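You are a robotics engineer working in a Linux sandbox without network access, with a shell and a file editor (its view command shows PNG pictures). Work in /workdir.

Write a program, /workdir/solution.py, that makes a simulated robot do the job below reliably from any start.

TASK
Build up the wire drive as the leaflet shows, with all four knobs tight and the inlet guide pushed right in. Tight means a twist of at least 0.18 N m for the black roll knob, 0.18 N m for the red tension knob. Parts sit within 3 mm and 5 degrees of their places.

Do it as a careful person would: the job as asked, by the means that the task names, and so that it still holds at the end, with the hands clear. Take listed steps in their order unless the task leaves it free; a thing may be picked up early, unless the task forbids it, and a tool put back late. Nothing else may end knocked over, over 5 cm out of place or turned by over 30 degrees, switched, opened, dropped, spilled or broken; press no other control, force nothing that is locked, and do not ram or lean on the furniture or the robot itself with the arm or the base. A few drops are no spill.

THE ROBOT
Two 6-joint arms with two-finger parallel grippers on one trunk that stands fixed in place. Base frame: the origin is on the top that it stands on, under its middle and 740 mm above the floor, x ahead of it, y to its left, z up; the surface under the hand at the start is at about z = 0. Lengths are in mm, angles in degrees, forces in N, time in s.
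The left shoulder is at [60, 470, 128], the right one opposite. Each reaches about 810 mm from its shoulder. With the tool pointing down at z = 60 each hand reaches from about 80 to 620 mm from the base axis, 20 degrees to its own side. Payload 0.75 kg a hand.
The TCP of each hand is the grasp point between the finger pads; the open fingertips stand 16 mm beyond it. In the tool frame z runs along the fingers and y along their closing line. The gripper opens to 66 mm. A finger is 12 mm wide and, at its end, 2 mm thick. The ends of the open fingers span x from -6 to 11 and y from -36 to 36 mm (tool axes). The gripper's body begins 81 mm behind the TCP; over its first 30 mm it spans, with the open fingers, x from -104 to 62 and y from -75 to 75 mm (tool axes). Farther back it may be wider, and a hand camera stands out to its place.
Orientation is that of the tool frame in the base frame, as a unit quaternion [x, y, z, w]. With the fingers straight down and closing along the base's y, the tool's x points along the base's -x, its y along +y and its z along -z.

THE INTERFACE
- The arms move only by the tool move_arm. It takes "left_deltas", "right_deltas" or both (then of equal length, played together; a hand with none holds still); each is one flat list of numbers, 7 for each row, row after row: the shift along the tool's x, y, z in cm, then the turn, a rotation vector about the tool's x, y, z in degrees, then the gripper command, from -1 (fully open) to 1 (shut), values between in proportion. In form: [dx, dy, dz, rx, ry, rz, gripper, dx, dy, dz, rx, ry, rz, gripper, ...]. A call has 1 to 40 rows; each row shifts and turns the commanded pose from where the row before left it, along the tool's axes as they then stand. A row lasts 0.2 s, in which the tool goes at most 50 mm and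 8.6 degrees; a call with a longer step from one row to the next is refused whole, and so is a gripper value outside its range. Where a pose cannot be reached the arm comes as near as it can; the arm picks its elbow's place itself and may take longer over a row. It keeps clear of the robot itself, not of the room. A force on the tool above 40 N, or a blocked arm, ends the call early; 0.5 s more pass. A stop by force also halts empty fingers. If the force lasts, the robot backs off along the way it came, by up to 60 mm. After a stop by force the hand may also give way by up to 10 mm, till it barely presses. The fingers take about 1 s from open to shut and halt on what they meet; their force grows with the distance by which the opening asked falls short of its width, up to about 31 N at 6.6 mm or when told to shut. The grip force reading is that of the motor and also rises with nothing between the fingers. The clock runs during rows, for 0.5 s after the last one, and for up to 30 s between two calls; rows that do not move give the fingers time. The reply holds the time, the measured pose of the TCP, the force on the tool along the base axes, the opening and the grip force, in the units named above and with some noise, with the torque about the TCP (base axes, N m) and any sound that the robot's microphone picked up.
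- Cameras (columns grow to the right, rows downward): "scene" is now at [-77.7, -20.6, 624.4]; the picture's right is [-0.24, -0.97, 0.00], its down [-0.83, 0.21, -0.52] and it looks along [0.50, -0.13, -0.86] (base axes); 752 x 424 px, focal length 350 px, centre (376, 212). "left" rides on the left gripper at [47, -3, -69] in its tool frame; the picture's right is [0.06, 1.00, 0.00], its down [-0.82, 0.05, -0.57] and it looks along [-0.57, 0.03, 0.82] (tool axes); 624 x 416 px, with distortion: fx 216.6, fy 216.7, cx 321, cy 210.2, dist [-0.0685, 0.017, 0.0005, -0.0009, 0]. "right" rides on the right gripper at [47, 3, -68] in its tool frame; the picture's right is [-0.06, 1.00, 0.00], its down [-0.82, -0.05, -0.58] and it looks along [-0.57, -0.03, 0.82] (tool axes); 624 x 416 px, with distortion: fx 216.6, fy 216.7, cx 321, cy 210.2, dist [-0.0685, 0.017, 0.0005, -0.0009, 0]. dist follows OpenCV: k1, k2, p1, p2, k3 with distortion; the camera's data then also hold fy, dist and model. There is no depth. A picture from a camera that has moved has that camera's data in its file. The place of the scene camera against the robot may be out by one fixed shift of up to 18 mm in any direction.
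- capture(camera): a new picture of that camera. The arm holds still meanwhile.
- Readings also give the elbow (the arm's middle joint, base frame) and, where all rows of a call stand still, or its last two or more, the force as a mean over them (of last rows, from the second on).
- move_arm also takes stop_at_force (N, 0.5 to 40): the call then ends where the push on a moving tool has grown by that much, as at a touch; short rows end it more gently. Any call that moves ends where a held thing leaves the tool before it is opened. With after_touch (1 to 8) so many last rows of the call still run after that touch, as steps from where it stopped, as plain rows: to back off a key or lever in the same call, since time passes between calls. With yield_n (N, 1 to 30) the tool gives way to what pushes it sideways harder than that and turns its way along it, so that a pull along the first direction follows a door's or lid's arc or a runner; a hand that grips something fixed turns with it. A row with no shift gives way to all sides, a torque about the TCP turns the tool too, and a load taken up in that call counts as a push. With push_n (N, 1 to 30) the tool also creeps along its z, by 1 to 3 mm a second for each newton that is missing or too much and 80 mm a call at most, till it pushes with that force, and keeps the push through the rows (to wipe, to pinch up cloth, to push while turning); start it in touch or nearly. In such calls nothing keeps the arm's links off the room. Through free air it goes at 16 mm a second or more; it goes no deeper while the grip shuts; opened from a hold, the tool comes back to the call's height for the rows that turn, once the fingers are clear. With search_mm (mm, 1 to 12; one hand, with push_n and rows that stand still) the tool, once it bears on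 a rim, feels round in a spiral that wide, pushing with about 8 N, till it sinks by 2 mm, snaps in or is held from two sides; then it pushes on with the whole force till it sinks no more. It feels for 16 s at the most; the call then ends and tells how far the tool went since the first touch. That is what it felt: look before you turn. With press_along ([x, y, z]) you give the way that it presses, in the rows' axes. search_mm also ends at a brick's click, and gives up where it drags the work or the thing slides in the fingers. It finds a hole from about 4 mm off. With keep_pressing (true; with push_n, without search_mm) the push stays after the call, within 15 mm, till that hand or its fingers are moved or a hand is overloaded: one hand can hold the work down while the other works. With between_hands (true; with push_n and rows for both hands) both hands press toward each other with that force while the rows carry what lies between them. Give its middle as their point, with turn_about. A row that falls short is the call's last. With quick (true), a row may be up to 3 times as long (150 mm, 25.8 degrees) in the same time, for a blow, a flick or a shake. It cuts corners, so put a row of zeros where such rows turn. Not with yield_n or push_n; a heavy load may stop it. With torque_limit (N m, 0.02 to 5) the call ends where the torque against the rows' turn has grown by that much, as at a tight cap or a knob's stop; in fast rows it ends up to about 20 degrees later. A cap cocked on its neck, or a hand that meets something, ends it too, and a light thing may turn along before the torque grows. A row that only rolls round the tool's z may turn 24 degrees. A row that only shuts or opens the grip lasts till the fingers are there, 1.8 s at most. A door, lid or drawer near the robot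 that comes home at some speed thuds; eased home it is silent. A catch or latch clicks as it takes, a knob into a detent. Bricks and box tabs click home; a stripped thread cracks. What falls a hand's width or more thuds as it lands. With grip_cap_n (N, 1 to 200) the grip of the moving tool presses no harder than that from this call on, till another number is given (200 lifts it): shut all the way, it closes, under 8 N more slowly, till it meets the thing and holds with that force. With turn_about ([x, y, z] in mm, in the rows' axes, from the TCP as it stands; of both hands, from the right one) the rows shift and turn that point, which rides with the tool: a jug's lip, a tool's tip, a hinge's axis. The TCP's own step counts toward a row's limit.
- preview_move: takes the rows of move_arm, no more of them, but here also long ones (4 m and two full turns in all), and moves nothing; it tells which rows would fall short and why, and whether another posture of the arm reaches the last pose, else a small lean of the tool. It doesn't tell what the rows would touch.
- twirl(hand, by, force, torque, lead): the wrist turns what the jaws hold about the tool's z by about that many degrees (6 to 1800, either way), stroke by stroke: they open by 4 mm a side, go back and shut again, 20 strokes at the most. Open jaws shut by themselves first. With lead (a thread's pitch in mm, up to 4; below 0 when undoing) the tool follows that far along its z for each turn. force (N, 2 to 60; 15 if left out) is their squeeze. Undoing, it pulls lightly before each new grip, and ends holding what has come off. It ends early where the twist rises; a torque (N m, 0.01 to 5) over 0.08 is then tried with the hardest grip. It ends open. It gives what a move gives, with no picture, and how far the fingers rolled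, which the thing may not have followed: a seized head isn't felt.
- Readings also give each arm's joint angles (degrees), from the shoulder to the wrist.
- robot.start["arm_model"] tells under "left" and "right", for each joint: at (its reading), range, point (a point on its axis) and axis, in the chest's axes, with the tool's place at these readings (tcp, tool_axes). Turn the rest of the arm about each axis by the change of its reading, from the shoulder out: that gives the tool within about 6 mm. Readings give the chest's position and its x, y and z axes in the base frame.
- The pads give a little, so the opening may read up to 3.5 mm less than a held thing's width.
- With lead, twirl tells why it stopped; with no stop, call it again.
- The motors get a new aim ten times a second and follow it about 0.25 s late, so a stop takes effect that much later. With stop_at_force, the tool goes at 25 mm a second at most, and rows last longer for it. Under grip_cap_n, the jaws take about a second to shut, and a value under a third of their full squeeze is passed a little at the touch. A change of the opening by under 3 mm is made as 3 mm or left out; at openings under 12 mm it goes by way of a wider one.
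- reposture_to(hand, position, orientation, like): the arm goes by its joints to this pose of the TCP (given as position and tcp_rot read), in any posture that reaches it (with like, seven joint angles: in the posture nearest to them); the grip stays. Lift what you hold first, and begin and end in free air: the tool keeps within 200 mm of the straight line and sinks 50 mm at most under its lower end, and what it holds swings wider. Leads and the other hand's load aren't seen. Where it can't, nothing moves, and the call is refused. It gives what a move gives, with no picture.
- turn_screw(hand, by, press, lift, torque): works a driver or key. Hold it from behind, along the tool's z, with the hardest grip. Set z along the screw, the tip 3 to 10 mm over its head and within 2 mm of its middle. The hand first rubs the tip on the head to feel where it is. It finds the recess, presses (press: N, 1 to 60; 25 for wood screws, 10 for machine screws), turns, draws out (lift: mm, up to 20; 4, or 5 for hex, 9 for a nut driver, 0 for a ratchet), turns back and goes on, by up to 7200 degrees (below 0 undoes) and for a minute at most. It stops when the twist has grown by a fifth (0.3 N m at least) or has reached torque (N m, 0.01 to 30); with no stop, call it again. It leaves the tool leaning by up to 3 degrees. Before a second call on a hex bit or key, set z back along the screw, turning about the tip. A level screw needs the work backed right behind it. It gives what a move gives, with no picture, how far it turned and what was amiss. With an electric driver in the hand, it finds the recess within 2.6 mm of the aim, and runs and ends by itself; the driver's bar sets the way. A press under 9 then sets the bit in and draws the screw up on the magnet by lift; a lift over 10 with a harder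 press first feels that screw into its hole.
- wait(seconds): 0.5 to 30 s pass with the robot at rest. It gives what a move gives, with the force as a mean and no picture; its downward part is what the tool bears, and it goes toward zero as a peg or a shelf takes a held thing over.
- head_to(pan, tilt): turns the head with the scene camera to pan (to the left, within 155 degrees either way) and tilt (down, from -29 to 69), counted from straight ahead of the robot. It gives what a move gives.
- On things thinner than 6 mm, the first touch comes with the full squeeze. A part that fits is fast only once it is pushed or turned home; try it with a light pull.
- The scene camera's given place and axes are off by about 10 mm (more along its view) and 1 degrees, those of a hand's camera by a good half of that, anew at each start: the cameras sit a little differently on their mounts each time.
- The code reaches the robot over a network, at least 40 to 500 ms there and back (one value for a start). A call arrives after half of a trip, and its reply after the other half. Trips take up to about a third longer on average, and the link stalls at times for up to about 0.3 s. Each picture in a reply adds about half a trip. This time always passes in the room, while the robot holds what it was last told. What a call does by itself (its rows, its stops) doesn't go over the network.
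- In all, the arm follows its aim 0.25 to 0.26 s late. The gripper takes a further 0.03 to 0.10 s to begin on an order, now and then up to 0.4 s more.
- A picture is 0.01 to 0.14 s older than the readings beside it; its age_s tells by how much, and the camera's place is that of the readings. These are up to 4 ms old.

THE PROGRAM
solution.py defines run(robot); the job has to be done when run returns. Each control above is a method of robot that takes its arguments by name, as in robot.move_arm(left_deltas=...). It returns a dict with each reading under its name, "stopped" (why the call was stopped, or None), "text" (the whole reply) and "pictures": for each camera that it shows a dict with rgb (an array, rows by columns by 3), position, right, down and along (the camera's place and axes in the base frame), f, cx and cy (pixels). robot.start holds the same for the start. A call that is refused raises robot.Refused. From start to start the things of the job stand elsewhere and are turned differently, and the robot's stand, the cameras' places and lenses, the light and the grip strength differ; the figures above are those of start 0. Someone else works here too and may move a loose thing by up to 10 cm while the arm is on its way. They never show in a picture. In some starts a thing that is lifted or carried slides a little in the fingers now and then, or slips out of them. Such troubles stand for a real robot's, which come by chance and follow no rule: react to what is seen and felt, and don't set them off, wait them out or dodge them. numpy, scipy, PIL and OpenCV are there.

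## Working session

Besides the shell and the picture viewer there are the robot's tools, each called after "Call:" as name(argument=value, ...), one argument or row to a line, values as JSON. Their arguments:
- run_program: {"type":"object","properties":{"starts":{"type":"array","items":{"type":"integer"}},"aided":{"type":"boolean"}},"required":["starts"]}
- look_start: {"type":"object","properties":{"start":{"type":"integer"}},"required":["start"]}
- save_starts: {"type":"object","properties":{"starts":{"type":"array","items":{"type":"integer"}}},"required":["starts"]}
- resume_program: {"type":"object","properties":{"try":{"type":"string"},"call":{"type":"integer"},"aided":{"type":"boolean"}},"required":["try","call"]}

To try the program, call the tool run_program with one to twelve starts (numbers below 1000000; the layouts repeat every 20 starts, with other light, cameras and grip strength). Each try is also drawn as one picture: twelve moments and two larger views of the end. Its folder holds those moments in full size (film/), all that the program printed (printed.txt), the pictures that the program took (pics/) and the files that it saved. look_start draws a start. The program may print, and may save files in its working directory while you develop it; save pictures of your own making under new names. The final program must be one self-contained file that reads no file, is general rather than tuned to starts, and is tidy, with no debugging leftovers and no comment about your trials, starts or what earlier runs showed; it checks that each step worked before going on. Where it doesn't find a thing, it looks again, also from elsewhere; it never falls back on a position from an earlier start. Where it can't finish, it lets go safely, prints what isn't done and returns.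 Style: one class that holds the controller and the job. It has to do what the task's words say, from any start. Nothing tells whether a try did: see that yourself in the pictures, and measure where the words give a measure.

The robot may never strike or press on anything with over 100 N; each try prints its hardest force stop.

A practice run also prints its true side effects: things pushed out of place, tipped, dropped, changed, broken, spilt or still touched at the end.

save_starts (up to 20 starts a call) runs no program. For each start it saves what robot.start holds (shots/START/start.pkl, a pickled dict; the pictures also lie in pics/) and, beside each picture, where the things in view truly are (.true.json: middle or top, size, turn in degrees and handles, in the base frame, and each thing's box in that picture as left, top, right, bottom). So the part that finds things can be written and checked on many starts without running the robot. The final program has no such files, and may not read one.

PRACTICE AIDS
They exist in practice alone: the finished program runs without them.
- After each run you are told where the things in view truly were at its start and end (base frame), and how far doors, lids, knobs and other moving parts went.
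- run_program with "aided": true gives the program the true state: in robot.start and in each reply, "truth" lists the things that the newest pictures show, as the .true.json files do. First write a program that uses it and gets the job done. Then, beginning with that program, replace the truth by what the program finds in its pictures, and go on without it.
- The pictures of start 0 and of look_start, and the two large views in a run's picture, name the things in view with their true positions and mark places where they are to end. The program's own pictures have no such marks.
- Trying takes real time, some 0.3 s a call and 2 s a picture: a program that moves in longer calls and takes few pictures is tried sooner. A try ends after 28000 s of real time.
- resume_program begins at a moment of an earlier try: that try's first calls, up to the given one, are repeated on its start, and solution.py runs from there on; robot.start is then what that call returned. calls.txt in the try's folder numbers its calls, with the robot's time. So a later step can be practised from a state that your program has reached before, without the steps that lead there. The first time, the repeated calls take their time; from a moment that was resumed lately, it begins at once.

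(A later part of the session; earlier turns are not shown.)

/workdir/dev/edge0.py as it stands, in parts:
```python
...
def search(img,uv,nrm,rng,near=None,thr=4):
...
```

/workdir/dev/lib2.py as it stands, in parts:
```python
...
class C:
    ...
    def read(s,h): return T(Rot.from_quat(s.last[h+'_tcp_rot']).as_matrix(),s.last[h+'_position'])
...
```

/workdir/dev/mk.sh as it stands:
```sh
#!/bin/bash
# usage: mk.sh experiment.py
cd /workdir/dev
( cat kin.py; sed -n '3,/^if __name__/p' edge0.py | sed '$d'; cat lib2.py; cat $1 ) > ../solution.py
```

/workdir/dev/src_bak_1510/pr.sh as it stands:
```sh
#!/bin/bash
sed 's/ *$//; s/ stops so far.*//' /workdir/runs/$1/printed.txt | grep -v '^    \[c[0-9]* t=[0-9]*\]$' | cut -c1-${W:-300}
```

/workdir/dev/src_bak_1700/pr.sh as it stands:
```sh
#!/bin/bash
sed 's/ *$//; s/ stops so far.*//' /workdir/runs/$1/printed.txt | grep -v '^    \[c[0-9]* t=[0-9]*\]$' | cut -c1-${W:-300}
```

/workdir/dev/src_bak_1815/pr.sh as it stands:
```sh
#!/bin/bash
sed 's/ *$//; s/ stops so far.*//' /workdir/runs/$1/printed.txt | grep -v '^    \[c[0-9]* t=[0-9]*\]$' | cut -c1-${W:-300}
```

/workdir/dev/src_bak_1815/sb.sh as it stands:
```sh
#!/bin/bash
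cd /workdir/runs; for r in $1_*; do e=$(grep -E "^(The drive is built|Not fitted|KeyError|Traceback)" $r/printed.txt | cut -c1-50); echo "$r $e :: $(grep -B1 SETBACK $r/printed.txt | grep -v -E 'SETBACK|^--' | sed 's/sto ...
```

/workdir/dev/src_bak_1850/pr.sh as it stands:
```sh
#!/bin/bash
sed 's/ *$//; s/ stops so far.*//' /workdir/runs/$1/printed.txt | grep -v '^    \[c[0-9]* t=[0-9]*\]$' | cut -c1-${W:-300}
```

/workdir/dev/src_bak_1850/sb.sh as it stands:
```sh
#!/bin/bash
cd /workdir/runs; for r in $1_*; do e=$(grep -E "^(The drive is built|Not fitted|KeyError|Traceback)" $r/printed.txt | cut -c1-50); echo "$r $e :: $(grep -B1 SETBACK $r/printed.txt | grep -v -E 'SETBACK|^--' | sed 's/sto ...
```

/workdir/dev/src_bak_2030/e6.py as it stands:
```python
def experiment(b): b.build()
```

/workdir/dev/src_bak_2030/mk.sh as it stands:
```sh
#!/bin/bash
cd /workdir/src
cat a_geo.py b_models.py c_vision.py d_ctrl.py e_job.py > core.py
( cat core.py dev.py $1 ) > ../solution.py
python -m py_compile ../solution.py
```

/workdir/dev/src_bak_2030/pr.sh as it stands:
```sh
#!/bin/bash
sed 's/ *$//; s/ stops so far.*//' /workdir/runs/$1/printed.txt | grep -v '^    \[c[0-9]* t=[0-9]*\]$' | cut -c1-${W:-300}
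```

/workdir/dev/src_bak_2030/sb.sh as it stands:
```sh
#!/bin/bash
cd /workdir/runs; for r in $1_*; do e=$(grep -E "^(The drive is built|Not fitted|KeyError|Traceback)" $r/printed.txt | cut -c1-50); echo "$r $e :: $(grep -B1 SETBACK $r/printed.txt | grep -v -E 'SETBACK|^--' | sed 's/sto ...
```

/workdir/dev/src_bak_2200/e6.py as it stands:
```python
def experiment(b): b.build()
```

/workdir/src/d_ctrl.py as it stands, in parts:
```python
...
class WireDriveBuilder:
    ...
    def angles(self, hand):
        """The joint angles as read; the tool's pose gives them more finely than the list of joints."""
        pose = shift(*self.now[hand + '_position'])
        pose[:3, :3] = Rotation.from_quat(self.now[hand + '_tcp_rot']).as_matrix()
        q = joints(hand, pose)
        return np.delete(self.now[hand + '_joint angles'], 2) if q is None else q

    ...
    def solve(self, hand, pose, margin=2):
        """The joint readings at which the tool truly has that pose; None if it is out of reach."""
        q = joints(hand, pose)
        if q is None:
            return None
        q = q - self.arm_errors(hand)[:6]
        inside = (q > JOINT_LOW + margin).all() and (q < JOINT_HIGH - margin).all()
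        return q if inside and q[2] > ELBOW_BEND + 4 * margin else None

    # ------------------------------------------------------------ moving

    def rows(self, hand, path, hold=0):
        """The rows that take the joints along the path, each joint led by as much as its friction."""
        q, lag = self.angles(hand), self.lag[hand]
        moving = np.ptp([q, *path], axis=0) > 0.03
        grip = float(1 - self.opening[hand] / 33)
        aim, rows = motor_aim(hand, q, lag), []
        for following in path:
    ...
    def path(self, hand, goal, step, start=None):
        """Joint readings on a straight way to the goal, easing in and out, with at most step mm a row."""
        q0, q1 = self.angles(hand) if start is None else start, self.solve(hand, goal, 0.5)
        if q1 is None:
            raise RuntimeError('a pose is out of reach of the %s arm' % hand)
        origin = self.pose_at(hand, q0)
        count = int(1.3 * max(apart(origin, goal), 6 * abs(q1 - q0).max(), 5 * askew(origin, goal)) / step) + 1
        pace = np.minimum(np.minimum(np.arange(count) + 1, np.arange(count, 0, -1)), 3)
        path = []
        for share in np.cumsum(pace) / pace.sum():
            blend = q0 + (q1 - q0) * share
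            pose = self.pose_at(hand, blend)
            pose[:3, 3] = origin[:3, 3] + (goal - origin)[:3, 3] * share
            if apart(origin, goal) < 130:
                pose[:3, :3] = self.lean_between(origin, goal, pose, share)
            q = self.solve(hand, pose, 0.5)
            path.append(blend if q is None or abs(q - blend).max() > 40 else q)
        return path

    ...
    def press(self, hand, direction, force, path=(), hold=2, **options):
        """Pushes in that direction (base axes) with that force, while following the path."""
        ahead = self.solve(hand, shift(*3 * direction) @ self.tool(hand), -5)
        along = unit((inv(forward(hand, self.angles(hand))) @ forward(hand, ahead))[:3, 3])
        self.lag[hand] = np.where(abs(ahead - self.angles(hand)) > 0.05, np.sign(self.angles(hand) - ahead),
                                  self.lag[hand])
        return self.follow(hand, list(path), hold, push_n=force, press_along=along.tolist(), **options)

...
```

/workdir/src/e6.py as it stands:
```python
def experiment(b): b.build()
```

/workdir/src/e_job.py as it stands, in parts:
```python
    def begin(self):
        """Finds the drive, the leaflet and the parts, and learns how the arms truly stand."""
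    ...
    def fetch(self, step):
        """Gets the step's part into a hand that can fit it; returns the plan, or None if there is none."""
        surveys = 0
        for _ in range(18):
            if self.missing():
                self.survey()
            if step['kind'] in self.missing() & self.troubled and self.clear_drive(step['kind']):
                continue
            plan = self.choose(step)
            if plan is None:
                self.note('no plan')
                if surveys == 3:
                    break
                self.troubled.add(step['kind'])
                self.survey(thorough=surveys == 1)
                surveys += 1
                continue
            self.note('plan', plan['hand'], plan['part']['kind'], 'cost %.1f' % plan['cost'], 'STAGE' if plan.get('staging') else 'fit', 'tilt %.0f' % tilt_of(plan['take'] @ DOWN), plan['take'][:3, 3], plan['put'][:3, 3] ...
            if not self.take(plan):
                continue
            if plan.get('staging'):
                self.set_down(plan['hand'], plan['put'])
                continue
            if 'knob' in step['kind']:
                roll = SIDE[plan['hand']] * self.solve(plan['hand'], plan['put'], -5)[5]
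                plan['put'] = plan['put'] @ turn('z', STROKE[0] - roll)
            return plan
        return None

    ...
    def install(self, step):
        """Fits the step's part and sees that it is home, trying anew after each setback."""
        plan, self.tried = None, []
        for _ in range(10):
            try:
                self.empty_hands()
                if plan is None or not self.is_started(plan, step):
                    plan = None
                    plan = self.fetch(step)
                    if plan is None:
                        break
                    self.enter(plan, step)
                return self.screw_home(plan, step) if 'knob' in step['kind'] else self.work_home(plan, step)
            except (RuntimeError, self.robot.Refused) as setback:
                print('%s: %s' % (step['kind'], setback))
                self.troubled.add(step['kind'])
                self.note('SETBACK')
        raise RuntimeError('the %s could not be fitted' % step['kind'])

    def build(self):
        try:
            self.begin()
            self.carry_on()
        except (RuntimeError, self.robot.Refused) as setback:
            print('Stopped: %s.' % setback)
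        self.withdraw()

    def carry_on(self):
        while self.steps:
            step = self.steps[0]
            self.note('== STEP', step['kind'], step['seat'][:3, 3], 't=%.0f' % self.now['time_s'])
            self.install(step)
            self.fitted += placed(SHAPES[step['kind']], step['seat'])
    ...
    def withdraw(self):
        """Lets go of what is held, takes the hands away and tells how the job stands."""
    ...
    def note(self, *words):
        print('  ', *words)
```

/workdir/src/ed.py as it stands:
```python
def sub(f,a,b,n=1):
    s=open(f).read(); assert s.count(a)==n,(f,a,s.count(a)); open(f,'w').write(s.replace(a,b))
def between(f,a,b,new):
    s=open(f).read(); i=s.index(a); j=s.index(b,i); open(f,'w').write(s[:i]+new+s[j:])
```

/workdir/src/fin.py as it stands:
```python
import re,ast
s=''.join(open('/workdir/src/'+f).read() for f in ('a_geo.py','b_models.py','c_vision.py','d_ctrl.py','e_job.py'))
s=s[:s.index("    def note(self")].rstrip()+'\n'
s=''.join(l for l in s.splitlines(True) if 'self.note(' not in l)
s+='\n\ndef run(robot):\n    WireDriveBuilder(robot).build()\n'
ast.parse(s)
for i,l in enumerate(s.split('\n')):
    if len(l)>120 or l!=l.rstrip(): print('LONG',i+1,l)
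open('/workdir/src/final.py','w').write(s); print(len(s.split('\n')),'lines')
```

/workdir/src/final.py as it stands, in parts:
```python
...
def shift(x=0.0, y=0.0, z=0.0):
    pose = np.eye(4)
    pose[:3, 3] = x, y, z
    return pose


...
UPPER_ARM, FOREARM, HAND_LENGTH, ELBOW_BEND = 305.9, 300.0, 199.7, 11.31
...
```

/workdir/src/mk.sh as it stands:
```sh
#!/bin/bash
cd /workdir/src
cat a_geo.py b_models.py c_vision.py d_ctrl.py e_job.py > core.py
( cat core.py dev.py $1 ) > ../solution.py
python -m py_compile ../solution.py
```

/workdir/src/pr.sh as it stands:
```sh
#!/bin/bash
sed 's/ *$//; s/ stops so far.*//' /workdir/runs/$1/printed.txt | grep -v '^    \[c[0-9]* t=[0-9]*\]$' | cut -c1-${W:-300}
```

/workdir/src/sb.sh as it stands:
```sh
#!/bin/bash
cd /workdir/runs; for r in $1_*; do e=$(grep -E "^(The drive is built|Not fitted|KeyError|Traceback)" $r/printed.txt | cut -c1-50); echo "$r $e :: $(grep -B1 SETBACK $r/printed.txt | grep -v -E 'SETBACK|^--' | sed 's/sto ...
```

Call:
run_program(
  starts=[200,201,202,203,204,205,206,207,208,209,210,211],
)

```text
start 200: the program ran to its end; ended at 1191 s after 633 calls; force stops 0; side effects: none; picture: runs/038_start200/film.png
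truly, at the start (base frame, mm): centre guide middle [194.0, 51.0, 17.0], turned -174.0 degrees; inlet guide middle [227.0, 163.0, 8.0], turned 127.0 degrees; drive gear middle [297.0, 121.0, 12.0], turned 83.0 degrees; blue feed roll middle [435.0, -188.0, 7.0], turned 120.0 degrees; pressure arm middle [340.0, -267.0, 14.0], turned 73.0 degrees; drive gear middle [402.0, 235.0, 12.0], turned -21.0 degrees; blue feed roll middle [448.0, -11.0, 7.0], turned 177.0 degrees; pressure arm middle [431.0, -351.0, 14.0], turned -103.0 degrees; black roll knob middle [175.0, -125.0, 10.0], turned -13.0 degrees; red tension knob middle [257.0, -285.0, 14.0], turned -173.0 degrees; black roll knob middle [331.0, -354.0, 10.0], turned -91.0 degrees; red tension knob middle [136.0, -279.0, 14.0], turned -172.0 degrees; wire drive leaflet middle [603.0, -126.0, 133.0], turned -89.0 degrees
truly, at the end (base frame, mm): centre guide middle [290.0, -100.0, 67.0], turned -90.0 degrees; inlet guide middle [290.0, -7.0, 69.0], turned -4.0 degrees; drive gear middle [269.0, -140.0, 64.0], turned 88.0 degrees; blue feed roll middle [269.0, -140.0, 69.0], turned 163.0 degrees; pressure arm middle [319.0, -140.0, 64.0], turned -90.0 degrees; drive gear middle [270.0, -60.0, 64.0], turned -93.0 degrees; blue feed roll middle [269.0, -61.0, 69.0], turned -140.0 degrees; pressure arm middle [318.0, -60.0, 64.0], turned -90.0 degrees; black roll knob middle [269.0, -60.0, 85.0], turned -168.0 degrees; red tension knob middle [334.0, -37.0, 86.0], turned 24.0 degrees; black roll knob middle [270.0, -140.0, 85.0], turned 107.0 degrees; red tension knob middle [334.0, -163.0, 86.0], turned 19.0 degrees

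start 201: the program ran to its end; ended at 1319 s after 720 calls; force stops 0; side effects: none; picture: runs/038_start201/film.png
truly, at the start (base frame, mm): centre guide middle [122.0, 147.0, 17.0], turned 84.0 degrees; inlet guide middle [271.0, 155.0, 8.0], turned 75.0 degrees; drive gear middle [430.0, 232.0, 12.0], turned 82.0 degrees; blue feed roll middle [438.0, -136.0, 7.0], turned 7.0 degrees; pressure arm middle [573.0, -322.0, 14.0], turned -5.0 degrees; drive gear middle [442.0, 347.0, 12.0], turned 94.0 degrees; blue feed roll middle [357.0, 275.0, 7.0], turned 7.0 degrees; pressure arm middle [145.0, -169.0, 14.0], turned -109.0 degrees; black roll knob middle [241.0, -92.0, 10.0], turned -90.0 degrees; red tension knob middle [284.0, -243.0, 14.0], turned -93.0 degrees; black roll knob middle [356.0, -183.0, 10.0], turned -116.0 degrees; red tension knob middle [382.0, -237.0, 14.0], turned -147.0 degrees; wire drive leaflet middle [604.0, 3.0, 133.0], turned -88.0 degrees
truly, at the end (base frame, mm): centre guide middle [340.0, 0.0, 67.0], turned -92.0 degrees; inlet guide middle [340.0, 93.0, 69.0], turned -13.0 degrees; drive gear middle [320.0, 40.0, 64.0], turned -13.0 degrees; blue feed roll middle [320.0, -39.0, 69.0], turned 19.0 degrees; pressure arm middle [369.0, -40.0, 64.0], turned -90.0 degrees; drive gear middle [320.0, -40.0, 64.0], turned 2.0 degrees; blue feed roll middle [320.0, 40.0, 69.0], turned -51.0 degrees; pressure arm middle [369.0, 40.0, 64.0], turned -90.0 degrees; black roll knob middle [319.0, 40.0, 85.0], turned -9.0 degrees; red tension knob middle [384.0, -63.0, 86.0], turned 100.0 degrees; black roll knob middle [319.0, -40.0, 85.0], turned 86.0 degrees; red tension knob middle [384.0, 63.0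, 86.0], turned -177.0 degrees

start 202: the program ran to its end; ended at 1357 s after 675 calls; force stops 0; side effects: none; picture: runs/038_start202/film.png
truly, at the start (base frame, mm): centre guide middle [213.0, -22.0, 17.0], turned 108.0 degrees; inlet guide middle [213.0, 82.0, 8.0], turned 124.0 degrees; drive gear middle [330.0, 205.0, 12.0], turned -8.0 degrees; blue feed roll middle [431.0, 134.0, 7.0], turned 83.0 degrees; pressure arm middle [223.0, -149.0, 14.0], turned -85.0 degrees; drive gear middle [446.0, 25.0, 12.0], turned -158.0 degrees; blue feed roll middle [155.0, -30.0, 7.0], turned -169.0 degrees; pressure arm middle [431.0, -336.0, 14.0], turned -4.0 degrees; black roll knob middle [341.0, -294.0, 10.0], turned -112.0 degrees; red tension knob middle [336.0, -229.0, 14.0], turned -55.0 degrees; black roll knob middle [295.0, -360.0, 10.0], turned -68.0 degrees; red tension knob middle [171.0, -286.0, 14.0], turned -62.0 degrees; wire drive leaflet middle [625.0, -95.0, 133.0], turned -96.0 degrees
truly, at the end (base frame, mm): centre guide middle [340.0, -100.0, 67.0], turned 89.0 degrees; inlet guide middle [340.0, -7.0, 69.0], turned -12.0 degrees; drive gear middle [320.0, -60.0, 64.0], turned -72.0 degrees; blue feed roll middle [319.0, -140.0, 69.0], turned 127.0 degrees; pressure arm middle [369.0, -139.0, 64.0], turned -91.0 degrees; drive gear middle [319.0, -140.0, 64.0], turned 174.0 degrees; blue feed roll middle [319.0, -60.0, 69.0], turned 179.0 degrees; pressure arm middle [369.0, -60.0, 64.0], turned -91.0 degrees; black roll knob middle [320.0, -140.0, 85.0], turned 77.0 degrees; red tension knob middle [384.0, -37.0, 86.0], turned 49.0 degrees; black roll knob middle [320.0, -60.0, 85.0], turned 127.0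 degrees; red tension knob middle [384.0, -163.0, 86.0], turned 119.0 degrees

start 203: the program ran to its end; ended at 1238 s after 662 calls; force stops 0; side effects: none; picture: runs/038_start203/film.png
truly, at the start (base frame, mm): centre guide middle [184.0, 113.0, 17.0], turned -159.0 degrees; inlet guide middle [103.0, 204.0, 8.0], turned 72.0 degrees; drive gear middle [402.0, 74.0, 12.0], turned -111.0 degrees; blue feed roll middle [146.0, -31.0, 7.0], turned 65.0 degrees; pressure arm middle [407.0, -269.0, 14.0], turned -45.0 degrees; drive gear middle [319.0, 311.0, 12.0], turned 41.0 degrees; blue feed roll middle [261.0, 194.0, 7.0], turned 164.0 degrees; pressure arm middle [429.0, -145.0, 14.0], turned 147.0 degrees; black roll knob middle [318.0, -194.0, 10.0], turned 70.0 degrees; red tension knob middle [199.0, -236.0, 14.0], turned 60.0 degrees; black roll knob middle [279.0, -262.0, 10.0], turned 41.0 degrees; red tension knob middle [181.0, -297.0, 14.0], turned -66.0 degrees; wire drive leaflet middle [602.0, 2.0, 133.0], turned -89.0 degrees
truly, at the end (base frame, mm): centre guide middle [290.0, -50.0, 67.0], turned -90.0 degrees; inlet guide middle [290.0, 44.0, 69.0], turned -98.0 degrees; drive gear middle [270.0, -90.0, 64.0], turned -88.0 degrees; blue feed roll middle [269.0, -90.0, 69.0], turned -162.0 degrees; pressure arm middle [318.0, -10.0, 64.0], turned -90.0 degrees; drive gear middle [270.0, -10.0, 64.0], turned -41.0 degrees; blue feed roll middle [270.0, -9.0, 69.0], turned 62.0 degrees; pressure arm middle [319.0, -90.0, 64.0], turned -91.0 degrees; black roll knob middle [269.0, -90.0, 85.0], turned 149.0 degrees; red tension knob middle [334.0, -113.0, 86.0], turned -105.0 degrees; black roll knob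 middle [269.0, -10.0, 85.0], turned -112.0 degrees; red tension knob middle [334.0, 13.0, 86.0], turned 133.0 degrees

start 204: the program ran to its end; ended at 1482 s after 764 calls; force stops 0; side effects: none; picture: runs/038_start204/film.png
truly, at the start (base frame, mm): centre guide middle [101.0, 48.0, 17.0], turned -3.0 degrees; inlet guide middle [220.0, 134.0, 8.0], turned 86.0 degrees; drive gear middle [219.0, -42.0, 12.0], turned 134.0 degrees; blue feed roll middle [369.0, 114.0, 7.0], turned 60.0 degrees; pressure arm middle [180.0, -260.0, 14.0], turned 48.0 degrees; drive gear middle [446.0, -4.0, 12.0], turned 180.0 degrees; blue feed roll middle [484.0, 213.0, 7.0], turned -111.0 degrees; pressure arm middle [400.0, -428.0, 14.0], turned 66.0 degrees; black roll knob middle [368.0, -275.0, 10.0], turned 72.0 degrees; red tension knob middle [255.0, -130.0, 14.0], turned 18.0 degrees; black roll knob middle [269.0, -227.0, 10.0], turned 74.0 degrees; red tension knob middle [228.0, -370.0, 14.0], turned -63.0 degrees; wire drive leaflet middle [636.0, -154.0, 133.0], turned -97.0 degrees
truly, at the end (base frame, mm): centre guide middle [340.0, -100.0, 67.0], turned 90.0 degrees; inlet guide middle [340.0, -7.0, 69.0], turned -90.0 degrees; drive gear middle [319.0, -60.0, 64.0], turned -137.0 degrees; blue feed roll middle [319.0, -60.0, 69.0], turned -2.0 degrees; pressure arm middle [369.0, -140.0, 64.0], turned -90.0 degrees; drive gear middle [320.0, -140.0, 64.0], turned -133.0 degrees; blue feed roll middle [319.0, -139.0, 69.0], turned -68.0 degrees; pressure arm middle [369.0, -60.0, 64.0], turned -89.0 degrees; black roll knob middle [320.0, -140.0, 85.0], turned 175.0 degrees; red tension knob middle [384.0, -37.0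, 86.0], turned -150.0 degrees; black roll knob middle [319.0, -60.0, 85.0], turned -133.0 degrees; red tension knob middle [384.0, -163.0, 86.0], turned 176.0 degrees

start 205: the program ran to its end; ended at 1349 s after 754 calls; force stops 0; side effects: none; picture: runs/038_start205/film.png
truly, at the start (base frame, mm): centre guide middle [167.0, 142.0, 17.0], turned 17.0 degrees; inlet guide middle [333.0, 146.0, 8.0], turned 112.0 degrees; drive gear middle [352.0, 336.0, 12.0], turned -158.0 degrees; blue feed roll middle [484.0, 63.0, 7.0], turned 157.0 degrees; pressure arm middle [200.0, -278.0, 14.0], turned 179.0 degrees; drive gear middle [218.0, -50.0, 12.0], turned 2.0 degrees; blue feed roll middle [152.0, 253.0, 7.0], turned 88.0 degrees; pressure arm middle [496.0, -388.0, 14.0], turned 115.0 degrees; black roll knob middle [380.0, -140.0, 10.0], turned 49.0 degrees; red tension knob middle [255.0, -105.0, 14.0], turned 1.0 degrees; black roll knob middle [349.0, -274.0, 10.0], turned 64.0 degrees; red tension knob middle [282.0, -195.0, 14.0], turned -40.0 degrees; wire drive leaflet middle [644.0, -41.0, 133.0], turned -96.0 degrees
truly, at the end (base frame, mm): centre guide middle [340.0, 0.0, 67.0], turned -90.0 degrees; inlet guide middle [340.0, 93.0, 69.0], turned -13.0 degrees; drive gear middle [320.0, 40.0, 64.0], turned 110.0 degrees; blue feed roll middle [320.0, -39.0, 69.0], turned 87.0 degrees; pressure arm middle [369.0, -40.0, 64.0], turned -89.0 degrees; drive gear middle [320.0, -40.0, 64.0], turned 64.0 degrees; blue feed roll middle [320.0, 40.0, 69.0], turned 150.0 degrees; pressure arm middle [368.0, 40.0, 64.0], turned -90.0 degrees; black roll knob middle [320.0, -40.0, 85.0], turned 143.0 degrees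; red tension knob middle [384.0, 63.0, 86.0], turned -56.0 degrees; black roll knob middle [319.0, 40.0, 85.0], turned 145.0 degrees; red tension knob middle [384.0, -63.0, 86.0], turned 18.0 degrees

start 206: the program ran to its end; ended at 1458 s after 753 calls; force stops 0; side effects: none; picture: runs/038_start206/film.png
truly, at the start (base frame, mm): centre guide middle [85.0, 68.0, 17.0], turned 70.0 degrees; inlet guide middle [98.0, 214.0, 8.0], turned 60.0 degrees; drive gear middle [231.0, 155.0, 12.0], turned -24.0 degrees; blue feed roll middle [364.0, -186.0, 7.0], turned 9.0 degrees; pressure arm middle [212.0, -401.0, 14.0], turned -112.0 degrees; drive gear middle [21.0, 114.0, 12.0], turned -134.0 degrees; blue feed roll middle [334.0, 59.0, 7.0], turned 36.0 degrees; pressure arm middle [438.0, -444.0, 14.0], turned 76.0 degrees; black roll knob middle [246.0, -210.0, 10.0], turned 171.0 degrees; red tension knob middle [75.0, -139.0, 14.0], turned -48.0 degrees; black roll knob middle [277.0, -270.0, 10.0], turned -167.0 degrees; red tension knob middle [152.0, -198.0, 14.0], turned -81.0 degrees; wire drive leaflet middle [536.0, -43.0, 133.0], turned -91.0 degrees
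truly, at the end (base frame, mm): centre guide middle [240.0, -50.0, 67.0], turned -92.0 degrees; inlet guide middle [240.0, 43.0, 69.0], turned -13.0 degrees; drive gear middle [219.0, -10.0, 64.0], turned -107.0 degrees; blue feed roll middle [219.0, -9.0, 69.0], turned 66.0 degrees; pressure arm middle [269.0, -90.0, 64.0], turned -90.0 degrees; drive gear middle [220.0, -90.0, 64.0], turned -70.0 degrees; blue feed roll middle [220.0, -91.0, 69.0], turned 85.0 degrees; pressure arm middle [269.0, -10.0, 64.0], turned -91.0 degrees; black roll knob middle [220.0, -10.0, 85.0], turned -70.0 degrees; red tension knob middle [284.0, -113.0, 86.0], turned 57.0 degrees; black roll knob middle [220.0, -90.0, 85.0], turned 38.0 degrees; red tension knob middle [284.0, 13.0, 86.0], turned 122.0 degrees

start 207: the program ran to its end; ended at 1219 s after 684 calls; force stops 0; side effects: none; picture: runs/038_start207/film.png
truly, at the start (base frame, mm): centre guide middle [313.0, 93.0, 17.0], turned 127.0 degrees; inlet guide middle [318.0, 159.0, 8.0], turned 68.0 degrees; drive gear middle [455.0, 58.0, 12.0], turned -74.0 degrees; blue feed roll middle [180.0, -63.0, 7.0], turned -103.0 degrees; pressure arm middle [512.0, -400.0, 14.0], turned -73.0 degrees; drive gear middle [414.0, 183.0, 12.0], turned 40.0 degrees; blue feed roll middle [149.0, 124.0, 7.0], turned 99.0 degrees; pressure arm middle [494.0, -37.0, 14.0], turned -90.0 degrees; black roll knob middle [466.0, -244.0, 10.0], turned -65.0 degrees; red tension knob middle [185.0, -140.0, 14.0], turned 110.0 degrees; black roll knob middle [342.0, -272.0, 10.0], turned 98.0 degrees; red tension knob middle [166.0, -358.0, 14.0], turned 81.0 degrees; wire drive leaflet middle [659.0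, -16.0, 133.0], turned -90.0 degrees
truly, at the end (base frame, mm): centre guide middle [340.0, -100.0, 67.0], turned -91.0 degrees; inlet guide middle [340.0, -7.0, 69.0], turned -43.0 degrees; drive gear middle [320.0, -140.0, 64.0], turned -28.0 degrees; blue feed roll middle [320.0, -61.0, 69.0], turned -87.0 degrees; pressure arm middle [369.0, -60.0, 64.0], turned -89.0 degrees; drive gear middle [320.0, -60.0, 64.0], turned -14.0 degrees; blue feed roll middle [320.0, -139.0, 69.0], turned 41.0 degrees; pressure arm middle [369.0, -140.0, 64.0], turned -90.0 degrees; black roll knob middle [319.0, -140.0, 85.0], turned 133.0 degrees; red tension knob middle [384.0, -37.0, 86.0], turned -59.0 degrees; black roll knob middle [319.0, -60.0, 85.0], turned -120.0 degrees; red tension knob middle [384.0, -163.0, 86.0], turned -80.0 degrees

start 208: the program ran to its end; ended at 1502 s after 809 calls; force stops 0; side effects: none; picture: runs/038_start208/film.png
truly, at the start (base frame, mm): centre guide middle [198.0, 32.0, 17.0], turned -58.0 degrees; inlet guide middle [275.0, 179.0, 8.0], turned 54.0 degrees; drive gear middle [174.0, 179.0, 12.0], turned -36.0 degrees; blue feed roll middle [311.0, 271.0, 7.0], turned -111.0 degrees; pressure arm middle [410.0, -293.0, 14.0], turned -24.0 degrees; drive gear middle [257.0, 369.0, 12.0], turned -165.0 degrees; blue feed roll middle [361.0, 356.0, 7.0], turned -144.0 degrees; pressure arm middle [442.0, -104.0, 14.0], turned 109.0 degrees; black roll knob middle [368.0, -165.0, 10.0], turned 165.0 degrees; red tension knob middle [252.0, -93.0, 14.0], turned 24.0 degrees; black roll knob middle [296.0, -231.0, 10.0], turned 178.0 degrees; red tension knob middle [192.0, -242.0, 14.0],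 turned -90.0 degrees; wire drive leaflet middle [652.0, -68.0, 133.0], turned -87.0 degrees
truly, at the end (base frame, mm): centre guide middle [340.0, 1.0, 67.0], turned 88.0 degrees; inlet guide middle [340.0, 93.0, 69.0], turned -163.0 degrees; drive gear middle [320.0, 40.0, 64.0], turned -129.0 degrees; blue feed roll middle [320.0, 40.0, 69.0], turned 175.0 degrees; pressure arm middle [369.0, 41.0, 64.0], turned -90.0 degrees; drive gear middle [320.0, -40.0, 64.0], turned -104.0 degrees; blue feed roll middle [320.0, -40.0, 69.0], turned 125.0 degrees; pressure arm middle [369.0, -40.0, 64.0], turned -89.0 degrees; black roll knob middle [320.0, -40.0, 85.0], turned -85.0 degrees; red tension knob middle [384.0, -63.0, 86.0], turned -156.0 degrees; black roll knob middle [319.0, 40.0, 85.0], turned -107.0 degrees; red tension knob middle [384.0, 63.0, 86.0], turned -116.0 degrees

start 209: the program ran to its end; ended at 1271 s after 737 calls; force stops 0; side effects: none; picture: runs/038_start209/film.png
truly, at the start (base frame, mm): centre guide middle [219.0, 286.0, 17.0], turned -37.0 degrees; inlet guide middle [288.0, 209.0, 8.0], turned 59.0 degrees; drive gear middle [343.0, 313.0, 12.0], turned -84.0 degrees; blue feed roll middle [177.0, 81.0, 7.0], turned -27.0 degrees; pressure arm middle [191.0, -127.0, 14.0], turned -37.0 degrees; drive gear middle [155.0, 346.0, 12.0], turned 5.0 degrees; blue feed roll middle [463.0, 146.0, 7.0], turned 92.0 degrees; pressure arm middle [566.0, -246.0, 14.0], turned 70.0 degrees; black roll knob middle [362.0, -152.0, 10.0], turned -107.0 degrees; red tension knob middle [303.0, -116.0, 14.0], turned -66.0 degrees; black roll knob middle [253.0, -260.0, 10.0], turned 82.0 degrees; red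 tension knob middle [162.0, -207.0, 14.0], turned -18.0 degrees; wire drive leaflet middle [656.0, 37.0, 133.0], turned -87.0 degrees
truly, at the end (base frame, mm): centre guide middle [340.0, 50.0, 67.0], turned 88.0 degrees; inlet guide middle [340.0, 143.0, 69.0], turned -12.0 degrees; drive gear middle [320.0, 90.0, 64.0], turned -167.0 degrees; blue feed roll middle [320.0, 90.0, 69.0], turned 76.0 degrees; pressure arm middle [368.0, 90.0, 64.0], turned -90.0 degrees; drive gear middle [320.0, 10.0, 64.0], turned 104.0 degrees; blue feed roll middle [320.0, 11.0, 69.0], turned 150.0 degrees; pressure arm middle [369.0, 10.0, 64.0], turned -90.0 degrees; black roll knob middle [319.0, 90.0, 85.0], turned -20.0 degrees; red tension knob middle [384.0, -13.0, 86.0], turned 120.0 degrees; black roll knob middle [319.0, 10.0, 85.0], turned -75.0 degrees; red tension knob middle [384.0, 113.0, 86.0], turned 78.0 degrees

start 210: the program ran to its end; ended at 1564 s after 748 calls; force stops 0; side effects: none; picture: runs/038_start210/film.png
truly, at the start (base frame, mm): centre guide middle [128.0, 231.0, 17.0], turned 179.0 degrees; inlet guide middle [323.0, 297.0, 8.0], turned 126.0 degrees; drive gear middle [148.0, 69.0, 12.0], turned 154.0 degrees; blue feed roll middle [121.0, 339.0, 7.0], turned 32.0 degrees; pressure arm middle [96.0, -291.0, 14.0], turned 87.0 degrees; drive gear middle [391.0, 357.0, 12.0], turned 135.0 degrees; blue feed roll middle [188.0, 198.0, 7.0], turned 120.0 degrees; pressure arm middle [344.0, -352.0, 14.0], turned 8.0 degrees; black roll knob middle [161.0, -24.0, 10.0], turned -86.0 degrees; red tension knob middle [222.0, -154.0, 14.0], turned -124.0 degrees; black roll knob middle [158.0, -159.0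, 10.0], turned -39.0 degrees; red tension knob middle [349.0, -146.0, 14.0], turned 28.0 degrees
truly, at the end (base frame, mm): centre guide middle [290.0, 50.0, 67.0], turned -90.0 degrees; inlet guide middle [290.0, 143.0, 69.0], turned -4.0 degrees; drive gear middle [270.0, 10.0, 64.0], turned -158.0 degrees; blue feed roll middle [270.0, 10.0, 69.0], turned 172.0 degrees; pressure arm middle [319.0, 11.0, 64.0], turned -91.0 degrees; drive gear middle [270.0, 90.0, 64.0], turned 45.0 degrees; blue feed roll middle [270.0, 90.0, 69.0], turned -149.0 degrees; pressure arm middle [319.0, 90.0, 64.0], turned -90.0 degrees; black roll knob middle [269.0, 90.0, 85.0], turned 161.0 degrees; red tension knob middle [334.0, 113.0, 86.0], turned -95.0 degrees; black roll knob middle [269.0, 10.0, 85.0], turned 107.0 degrees; red tension knob middle [334.0, -13.0, 86.0], turned -180.0 degrees; wire drive leaflet middle [596.0, 155.0, 133.0], turned -85.0 degrees

start 211: the program ran to its end; ended at 1535 s after 793 calls; force stops 0; side effects: none; picture: runs/038_start211/film.png
truly, at the start (base frame, mm): centre guide middle [361.0, 154.0, 17.0], turned 105.0 degrees; inlet guide middle [250.0, 275.0, 8.0], turned 76.0 degrees; drive gear middle [418.0, 369.0, 12.0], turned -104.0 degrees; blue feed roll middle [218.0, 65.0, 7.0], turned -91.0 degrees; pressure arm middle [471.0, -319.0, 14.0], turned -101.0 degrees; drive gear middle [185.0, -38.0, 12.0], turned -122.0 degrees; blue feed roll middle [283.0, 179.0, 7.0], turned -116.0 degrees; pressure arm middle [102.0, -179.0, 14.0], turned -118.0 degrees; black roll knob middle [456.0, -96.0, 10.0], turned 109.0 degrees; red tension knob middle [254.0, -186.0, 14.0], turned 153.0 degrees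; black roll knob middle [402.0, -235.0, 10.0], turned 141.0 degrees; red tension knob middle [260.0, -293.0, 14.0], turned -73.0 degrees; wire drive leaflet middle [626.0, -3.0, 133.0], turned -92.0 degrees
truly, at the end (base frame, mm): centre guide middle [340.0, 0.0, 67.0], turned 90.0 degrees; inlet guide middle [340.0, 93.0, 69.0], turned -86.0 degrees; drive gear middle [320.0, 40.0, 64.0], turned 166.0 degrees; blue feed roll middle [320.0, 40.0, 69.0], turned 178.0 degrees; pressure arm middle [369.0, 40.0, 64.0], turned -90.0 degrees; drive gear middle [320.0, -40.0, 64.0], turned -166.0 degrees; blue feed roll middle [320.0, -40.0, 69.0], turned 149.0 degrees; pressure arm middle [369.0, -40.0, 64.0], turned -90.0 degrees; black roll knob middle [319.0, -40.0, 85.0], turned -69.0 degrees; red tension knob middle [384.0, 63.0, 86.0], turned 123.0 degrees; black roll knob middle [319.0, 40.0, 85.0], turned -143.0 degrees; red tension knob middle [384.0, -63.0, 86.0], turned 117.0 degrees
```

```bash
cd /workdir/src; ./sb.sh 038; for r in /workdir/runs/03[78]_*; do echo -n "$(basename $r) "; grep -c 'STAGE' $r/printed.txt | tr '\n' ' '; grep -E 'lined' $r/printed.txt | wc -l | tr '\n' ' '; grep -c 'pressed' $r/printed.txt | tr '\n' ' '; grep -E 'RELAX|no plan|lump' $r/printed.txt | wc -l; done
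```

```text
038_start200 The drive is built. ::  drops 0 tw 0.36 0.35 0.32 0.33 
038_start201 The drive is built. ::  drops 0 tw 0.36 0.37 0.33 0.35 
038_start202 The drive is built. ::  drops 0 tw 0.39 0.39 0.36 0.46 
038_start203 The drive is built. ::  drops 0 tw 0.34 0.44 0.39 0.35 
038_start204 The drive is built. ::  1 red knob: sits badly in the fingers; drops 0 tw 0.36 0.37 0.34 0.39 
038_start205 The drive is built. ::  1 feed roll: is not in the fingers; drops 1 tw 0.34 0.33 0.31 0.33 
038_start206 The drive is built. ::  drops 0 tw 0.36 0.38 0.38 0.36 
038_start207 The drive is built. ::  drops 0 tw 0.34 0.34 0.40 0.33 
038_start208 The drive is built. ::  1 gear: is not in the fingers; 1 pressure arm: a pose is out of reach of the right arm; drops 1 tw 0.35 0.37 0.28 0.33 
038_start209 The drive is built. ::  drops 0 tw 0.33 0.33 0.36 0.37 
038_start210 The drive is built. ::  drops 0 tw 0.34 0.35 0.35 0.37 
038_start211 The drive is built. ::  drops 0 tw 0.39 0.32 0.35 0.33 
037_start188 3 30 12 0
037_start189 3 33 13 0
037_start190 3 23 13 0
037_start191 3 22 12 0
037_start192 3 28 12 0
037_start193 1 25 14 0
037_start194 3 25 13 0
037_start195 2 25 13 0
037_start196 2 24 12 0
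037_start197 2 30 13 0
037_start198 2 27 13 0
037_start199 1 27 13 0
038_start200 0 22 12 0
038_start201 2 22 12 0
038_start202 2 18 12 0
038_start203 0 22 13 0
038_start204 2 27 12 0
038_start205 2 24 12 0
038_start206 3 23 13 0
038_start207 2 19 12 0
038_start208 4 25 14 0
038_start209 2 29 12 0
038_start210 3 22 13 0
038_start211 4 28 12 0
```

```bash
cd /workdir/src; W=200 ./pr.sh 038_start204 | grep -B8 -A14 'sits badly'; echo ------; W=200 ./pr.sh 038_start205 | grep -B8 -A18 'is not in the f'; echo -----; W=200 ./pr.sh 038_start208 | grep -B8 -A22 -E 'is not in the f|out of reach'
```

```text
  #89 pressed [ 0.31  0.53  0.38 -0.42 -0.36 -1.06] [2.8, 4.0, 6.6]
  #90 seated 0.4 share 0.82
  #90 == STEP red knob [44. 63. 72.] t=982
  #90 plan right red knob cost 4.4 fit tilt 0 [ 252.78 -131.88   25.96] [382.11 -36.72  97.01]
  #91 loose [('red knob', array([ 252.78, -130.15,    0.31]), 0, 0.55)]
  #91 at grasp [-0.03  0.47 -0.19  0.07 -0.09  0.57]
  #92 held red knob share 0.71 [-0.77  0.18 -0.5  -0.21 -0.18  0.01] w 25.2
  #93 held red knob share 0.72 [ 1.02 -0.05  1.57 -0.04  6.99  0.01] w 25.1
red knob: the part sits badly in the fingers
  #93 SETBACK
  #94 held red knob share 0.67 [ 2.3  -0.06  5.29  0.01 -7.21  0.  ] w 25.1
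  #94 set down [255.42  61.74   3.32   0.97  -0.12   0.08] [0.3, 4.0, 9.0]
  #95 loose [('red knob', array([258.43,  60.99,  -0.01]), 0, 0.72)]
  #95 plan right red knob cost 1.0 fit tilt 0 [258.43  60.99  25.49] [382.11 -36.72  97.01]
  #96 loose [('red knob', array([258.47,  61.13,   0.01]), 0, 0.75)]
  #96 at grasp [-0.29 -0.59 -0.2   0.03  0.06 -0.11]
  #97 held red knob share 0.79 [-0.41  0.06  0.29 -0.01  0.11  0.01] w 25.1
  #98 held red knob share 0.78 [-0.24  0.03  0.17 -0.08 -0.06  0.  ] w 25.1
  #99 held red knob share 0.77 [-0.1   0.02  0.15 -0.05 -0.04  0.  ] w 25.1
  #99 lined [ 0.18 -0.39 12.44 -0.05 -0.24  0.  ] 0.4
  #100 held red knob share 0.83 [ 0.26 -0.08 -0.25  0.1  -0.01 -0.  ] w 25.2
  #100 pressed [ 0.02  0.    7.9  -0.33  0.39  0.03] [4.1, 7.3, 7.3]
  #100 pulled 0.1 [-3.9, -3.6, -7.3]
------
  #49 held feed roll share 0.82 [ 0.41  0.04 -1.16 -0.03 -0.26  0.03] w 38.8
  #49 pressed [-0.5   0.37 -1.27  0.06 -0.93 -1.86] [-5.7, 6.0, 9.3]
  #50 seated -1.0 share 0.89
  #50 == STEP feed roll [-20.5 -40.   63. ] t=410
  #50 plan left feed roll cost 2.2 fit tilt 12 [478.59  64.09  20.15] [314.16 -39.39  83.03]
  #51 loose [('feed roll', array([478.38,  62.89,   0.38]), 0, 0.77)]
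  #51 at grasp [-0.07  0.2   0.47  0.06 -0.04  0.  ]
    [c235 t=425] row 7 (left hand): the held thing left the tool
feed roll: the part is not in the fingers
  #52 SETBACK
  #53 survey set() [('pressur', 197.0, -293.0, 0.92), ('pressur', 483.0, -395.0, 0.88), ('inlet g', 324.0, 151.0, 0.87), ('red kno', 277.0, -194.0, 0.77), ('red kno', 250.0, -104.0, 0.73), ('black k',
  #53 plan left feed roll cost 2.5 fit tilt 12 [475.55  64.23  20.11] [314.16 -39.39  83.03]
  #54 loose [('feed roll', array([476.51,  63.08,   0.45]), 0, 0.78)]
  #54 at grasp [-0.31  0.32 -0.55 -0.08  0.11 -0.06]
  #55 held feed roll share 0.86 [-0.29 -0.04  0.28  0.04 -1.35 -0.03] w 39.1
  #56 held feed roll share 0.84 [ 0.04  0.   -0.05 -0.1   0.15  0.04] w 39.1
  #56 drive left share 0.76 wide 0.74 [ 0.02  0.26  0.01  0.02 -0.05 -0.06]
  #57 held feed roll share 0.83 [-0.02  0.01 -0.02 -0.19  0.01  0.08] w 39.1
  #57 drive left share 0.78 wide 0.80 [-0.05  0.21  0.05  0.02  0.04 -0.01]
  #57 lined [ 0.37 -0.21 13.21 -0.06 -0.18  0.01] 0.4
    [c264 t=485] row 2 (left hand): SANK the left: [-0.5, 0.1, -1.2]
  #58 held feed roll share 0.77 [ 0.8  -0.09 -2.99 -0.6   0.82  0.25] w 39.1
  #58 pressed [-0.43  0.22  0.65  0.73 -1.41 -0.15] [-3.6, 4.9, -3.7]
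  #59 drive left share 0.79 wide 0.79 [ 0.01  0.13  0.04  0.04 -0.05 -0.  ]
  #59 seated -1.1 share 0.94
  #59 == STEP black knob [-20.5  40.   75. ] t=491
  #59 plan right black knob cost 5.0 STAGE tilt 0 [ 346.75 -273.7    24.29] [220.    0.   24.5]
-----
  #34 held centre guide share 0.84 [-0.01  0.1   0.08 -0.18 -0.21 -0.2 ] w 32.9
  #34 pressed [ 0.02 -0.36  0.39  1.92  0.15 -1.63] [3.2, -13.3, 10.9]
  #35 seated -0.0 share 0.96
  #35 == STEP gear [-20.5  40.   52. ] t=242
  #35 plan left gear cost 0.6 fit tilt 15 [258.36 375.03  28.38] [322.1   52.82  78.69]
  #36 loose [('gear', array([250.06, 375.12,  -0.11]), 0, 0.88)]
  #36 at grasp [-0.45  0.46 -0.4  -0.05  0.08  0.34]
    [c139 t=268] row 8 (left hand): the held thing left the tool
gear: the part is not in the fingers
  #37 SETBACK
  #38 survey set() [('pressur', 414.0, -264.0, 0.83), ('pressur', 425.0, -105.0, 0.74), ('gear le', 171.0, 177.0, 0.86), ('gear le', 249.0, 357.0, 0.82), ('inlet g', 279.0, 185.0, 0.75), ('red kno', 1
  #38 plan left gear leaning by 90 about 0 cost 0.0 STAGE tilt 34 [178.06 183.14  28.81] [415.77 165.57  20.28]
  #39 loose [('gear', array([169.17, 184.38,  -0.07]), 0, 0.78)]
  #39 plan left gear cost 0.0 fit tilt 0 [172.57 184.38  28.93] [318.4   42.84  78.84]
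  #40 loose [('gear', array([169.42, 183.44,   0.01]), 0, 0.86)]
  #40 at grasp [ 0.68 -0.02 -0.37  0.13  0.29  0.2 ]
  #41 held gear share 0.67 [ 0.09  0.15 -0.16 -0.02 -0.22  0.06] w 21.3
  #42 held gear share 0.70 [-0.14  0.08  0.33  0.07  0.52  0.04] w 21.3
  #42 drive left share 0.79 wide 0.78 [-0.02 -0.02  0.02 -0.05 -0.04 -0.01]
  #43 held gear share 0.66 [ 0.03  0.02 -0.14 -0.    0.05  0.01] w 21.3
  #43 drive left share 0.80 wide 0.79 [ 0.   -0.04 -0.03 -0.04 -0.05 -0.01]
  #43 lined [-0.94 -0.73 29.84 -0.18  0.26  0.07] 1.2
  #43 lined [-0.29  0.21 33.46  0.21 -0.14 -0.4 ] 0.4
    [c177 t=355] the left: [-0.2, -1.2, -1.6]
  #44 held gear share 0.51 [ 0.85  0.01 -1.24  0.37 -0.05  0.  ] w 20.7
  #44 pressed [ 0.3  -0.62  0.9   0.1   0.49  0.58] [-3.9, 14.6, 8.6]
  #45 seated -0.1 share 0.70
  #45 == STEP gear [-20.5 -40.   52. ] t=362
  #45 plan left gear leaning by 90 about 0 cost 4.5 STAGE tilt 39 [251.93 366.2   27.18] [215.43 124.29  20.91]
  #46 loose [('gear', array([249.43, 375.07,  -0.15]), 0, 0.85)]
  #46 plan left gear cost 0.9 fit tilt 15 [256.99 375.07  28.71] [322.67 -27.1   78.8 ]
--
  #95 pressed [ 0.21 -0.27 19.66  4.21 -0.08 -0.38] [5.0, 7.3, 5.8]
  #96 held pressure arm share 0.95 [-0.1  -0.03  0.17  0.25  0.01  0.03] w 23.8
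  #97 held pressure arm share 0.92 [ 0.41 -0.01 -0.15 -0.1  -0.16  0.03] w 23.8
  #97 lined [-0.25  0.22 33.28  0.09  0.1   0.05] 0.3
    [c497 t=915] row 2 (right hand): SANK the right: [1.3, -1.1, -6.7]
  #98 held pressure arm share 0.86 [ 3.1  -0.06 -2.66  0.06 -6.87  0.04] w 23.8
  #98 pressed [ 1.48 -1.79 31.57  7.36 -0.8   0.23] [5.4, 8.3, 7.2]
  #99 held pressure arm share 0.94 [-1.43  0.12  1.66  0.25 -0.75  0.1 ] w 23.8
pressure arm: a pose is out of reach of the right arm
  #99 SETBACK
  #100 held pressure arm share 0.91 [-0.3  -0.12  0.77 -0.05 -0.6  -0.12] w 23.8
  #100 set down [218.57  22.41   7.39  12.58  -0.37   1.15] [-0.5, -1.3, 6.0]
  #101 loose [('pressure arm', array([218.17,  15.74,   0.  ]), 2, 0.68)]
  #101 plan left pressure arm cost 4.8 fit tilt 0 [219.   -15.65  21.5 ] [382.25  15.21  70.31]
  #102 loose [('pressure arm', array([218.09,  14.48,  -0.02]), 2, 0.82)]
  #102 at grasp [ 0.02 -0.47  0.82  0.05  0.16  0.13]
  #103 held pressure arm share 0.77 [ 0.16  0.15  0.33  0.85 -0.06  0.18] w 23.8
  #104 held pressure arm share 0.78 [ 0.08  0.08 -0.12 -0.08  0.12 -0.09] w 23.8
  #105 held pressure arm share 0.78 [-0.07  0.03  0.15 -0.08  0.04 -0.  ] w 23.8
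  #105 lined [-0.91 -1.06 33.53 -0.32  0.22 -0.17] 1.4
  #105 lined [ 0.85 -0.51 32.58 -0.16 -0.11 -0.09] 1.0
  #105 lined [ 0.61  0.67 27.67  0.25  0.29  0.21] 0.9
    [c540 t=994] the left: [-0.1, 0.7, -1.2]
  #106 held pressure arm share 0.71 [-0.27  0.05 -1.2   0.03  1.41 -0.75] w 23.8
  #106 pressed [-0.22  0.81 -0.39  0.19  0.57  0.02] [-2.3, -4.4, 9.3]
  #107 seated 0.6 share 0.79
  #107 == STEP pressure arm [ 44. -40.  50.] t=1001
  #107 plan right pressure arm cost 8.2 fit tilt 0 [ 433.51 -128.05   21.1 ] [382.26  -8.69  70.38]
  #108 loose [('pressure arm', array([ 425.99, -102.75,   -1.16]), -160, 0.61)]
  #108 at grasp [ 0.84 -0.6  -0.68  0.14  0.11 -0.08]
  #109 held pressure arm share 0.83 [-0.37 -0.01  0.22  0.34 -0.08 -0.18] w 23.8
```

```bash
cd /workdir/src; python - <<'E'
from ed import *
sub('d_ctrl.py','''        return q if inside and q[2] > ELBOW_BEND + 4 * margin else None

''','''        return q if inside and q[2] > ELBOW_BEND + 4 * margin else None

    def reach(self, hand, pose, margin):
        """The joint readings for a pose that has to be in reach."""
        q = self.solve(hand, pose, margin)
        if q is None:
            raise RuntimeError('a pose is out of reach of the %s arm' % hand)
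        return q

''')
sub('d_ctrl.py','''        q0, q1 = self.angles(hand) if start is None else start, self.solve(hand, goal, 0.5)
        if q1 is None:
            raise RuntimeError('a pose is out of reach of the %s arm' % hand)
''','''        q0, q1 = self.angles(hand) if start is None else start, self.reach(hand, goal, 0.5)
''')
sub('d_ctrl.py',"ahead = self.solve(hand, shift(*3 * direction)","ahead = self.reach(hand, shift(*3 * direction)")
sub('e_job.py',"self.solve(plan['hand'], plan['put'], -5)[5]","self.reach(plan['hand'], plan['put'], -5)[5]")
sub('e_job.py','''                    plan = None
                    plan = self.fetch(step)
''','''                    plan = None  # The old plan is void, also if fetching fails.
                    plan = self.fetch(step)
''')
sub('e_job.py','''    def build(self):
        try:
            self.begin()
            self.carry_on()
        except (RuntimeError, self.robot.Refused) as setback:
            print('Stopped: %s.' % setback)
        self.withdraw()

    def carry_on(self):
''','''    def build(self):
        """Does the whole job; whatever stops it, the hands let go and withdraw."""
        try:
            self.begin()
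            self.carry_on()
        except Exception as trouble:
            self.note(__import__('traceback').format_exc())
            print('Stopped: %s.' % trouble)
        self.withdraw()

    def carry_on(self):
        """Takes the leaflet's remaining steps in their order."""
''')
E
python fin.py; python - <<'E'
import ast,re
src=open('/workdir/src/final.py').read(); t=ast.parse(src)
# unused locals / args / globals
for f in ast.walk(t):
    if isinstance(f,ast.FunctionDef):
        st={n.id for n in ast.walk(f) if isinstance(n,ast.Name) and isinstance(n.ctx,ast.Store)}|{a.arg for a in f.args.args}
        ld={n.id for n in ast.walk(f) if isinstance(n,ast.Name) and isinstance(n.ctx,ast.Load)}
        u=st-ld-{'_','self'}
        if u: print('unused',f.name,u)
        if len(re.findall(r'\b'+f.name+r'\b',src))<2: print('never called',f.name)
for n in t.body:
    if isinstance(n,ast.Assign):
        for x in ast.walk(n):
            if isinstance(x,ast.Name) and isinstance(x.ctx,ast.Store) and x.id.isupper() and len(re.findall(r'\b'+x.id+r'\b',src))<2: print('const',x.id)
print([f.name for f in ast.walk(t) if isinstance(f,ast.FunctionDef) and not ast.get_docstring(f) and len(f.body)>2])
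print([l for l in src.split('\n') if re.search(r'trial|start \d|run \d|debug|TODO|truth|open\(',l)])
E
```

```text
1860 lines
never called run
never called __init__
['shift', 'turn', 'marks_along', 'finger_edges', 'edge_channels', '__init__', 'travel', 'look', 'linearise', 'seat_options', 'fit', 'credible']
[]
```

```bash
cd /workdir/src; ./mk.sh e6.py; cat > /workdir/src/ok.py <<'E'
E
rm /workdir/src/ok.py
```

```text
(no output)
```

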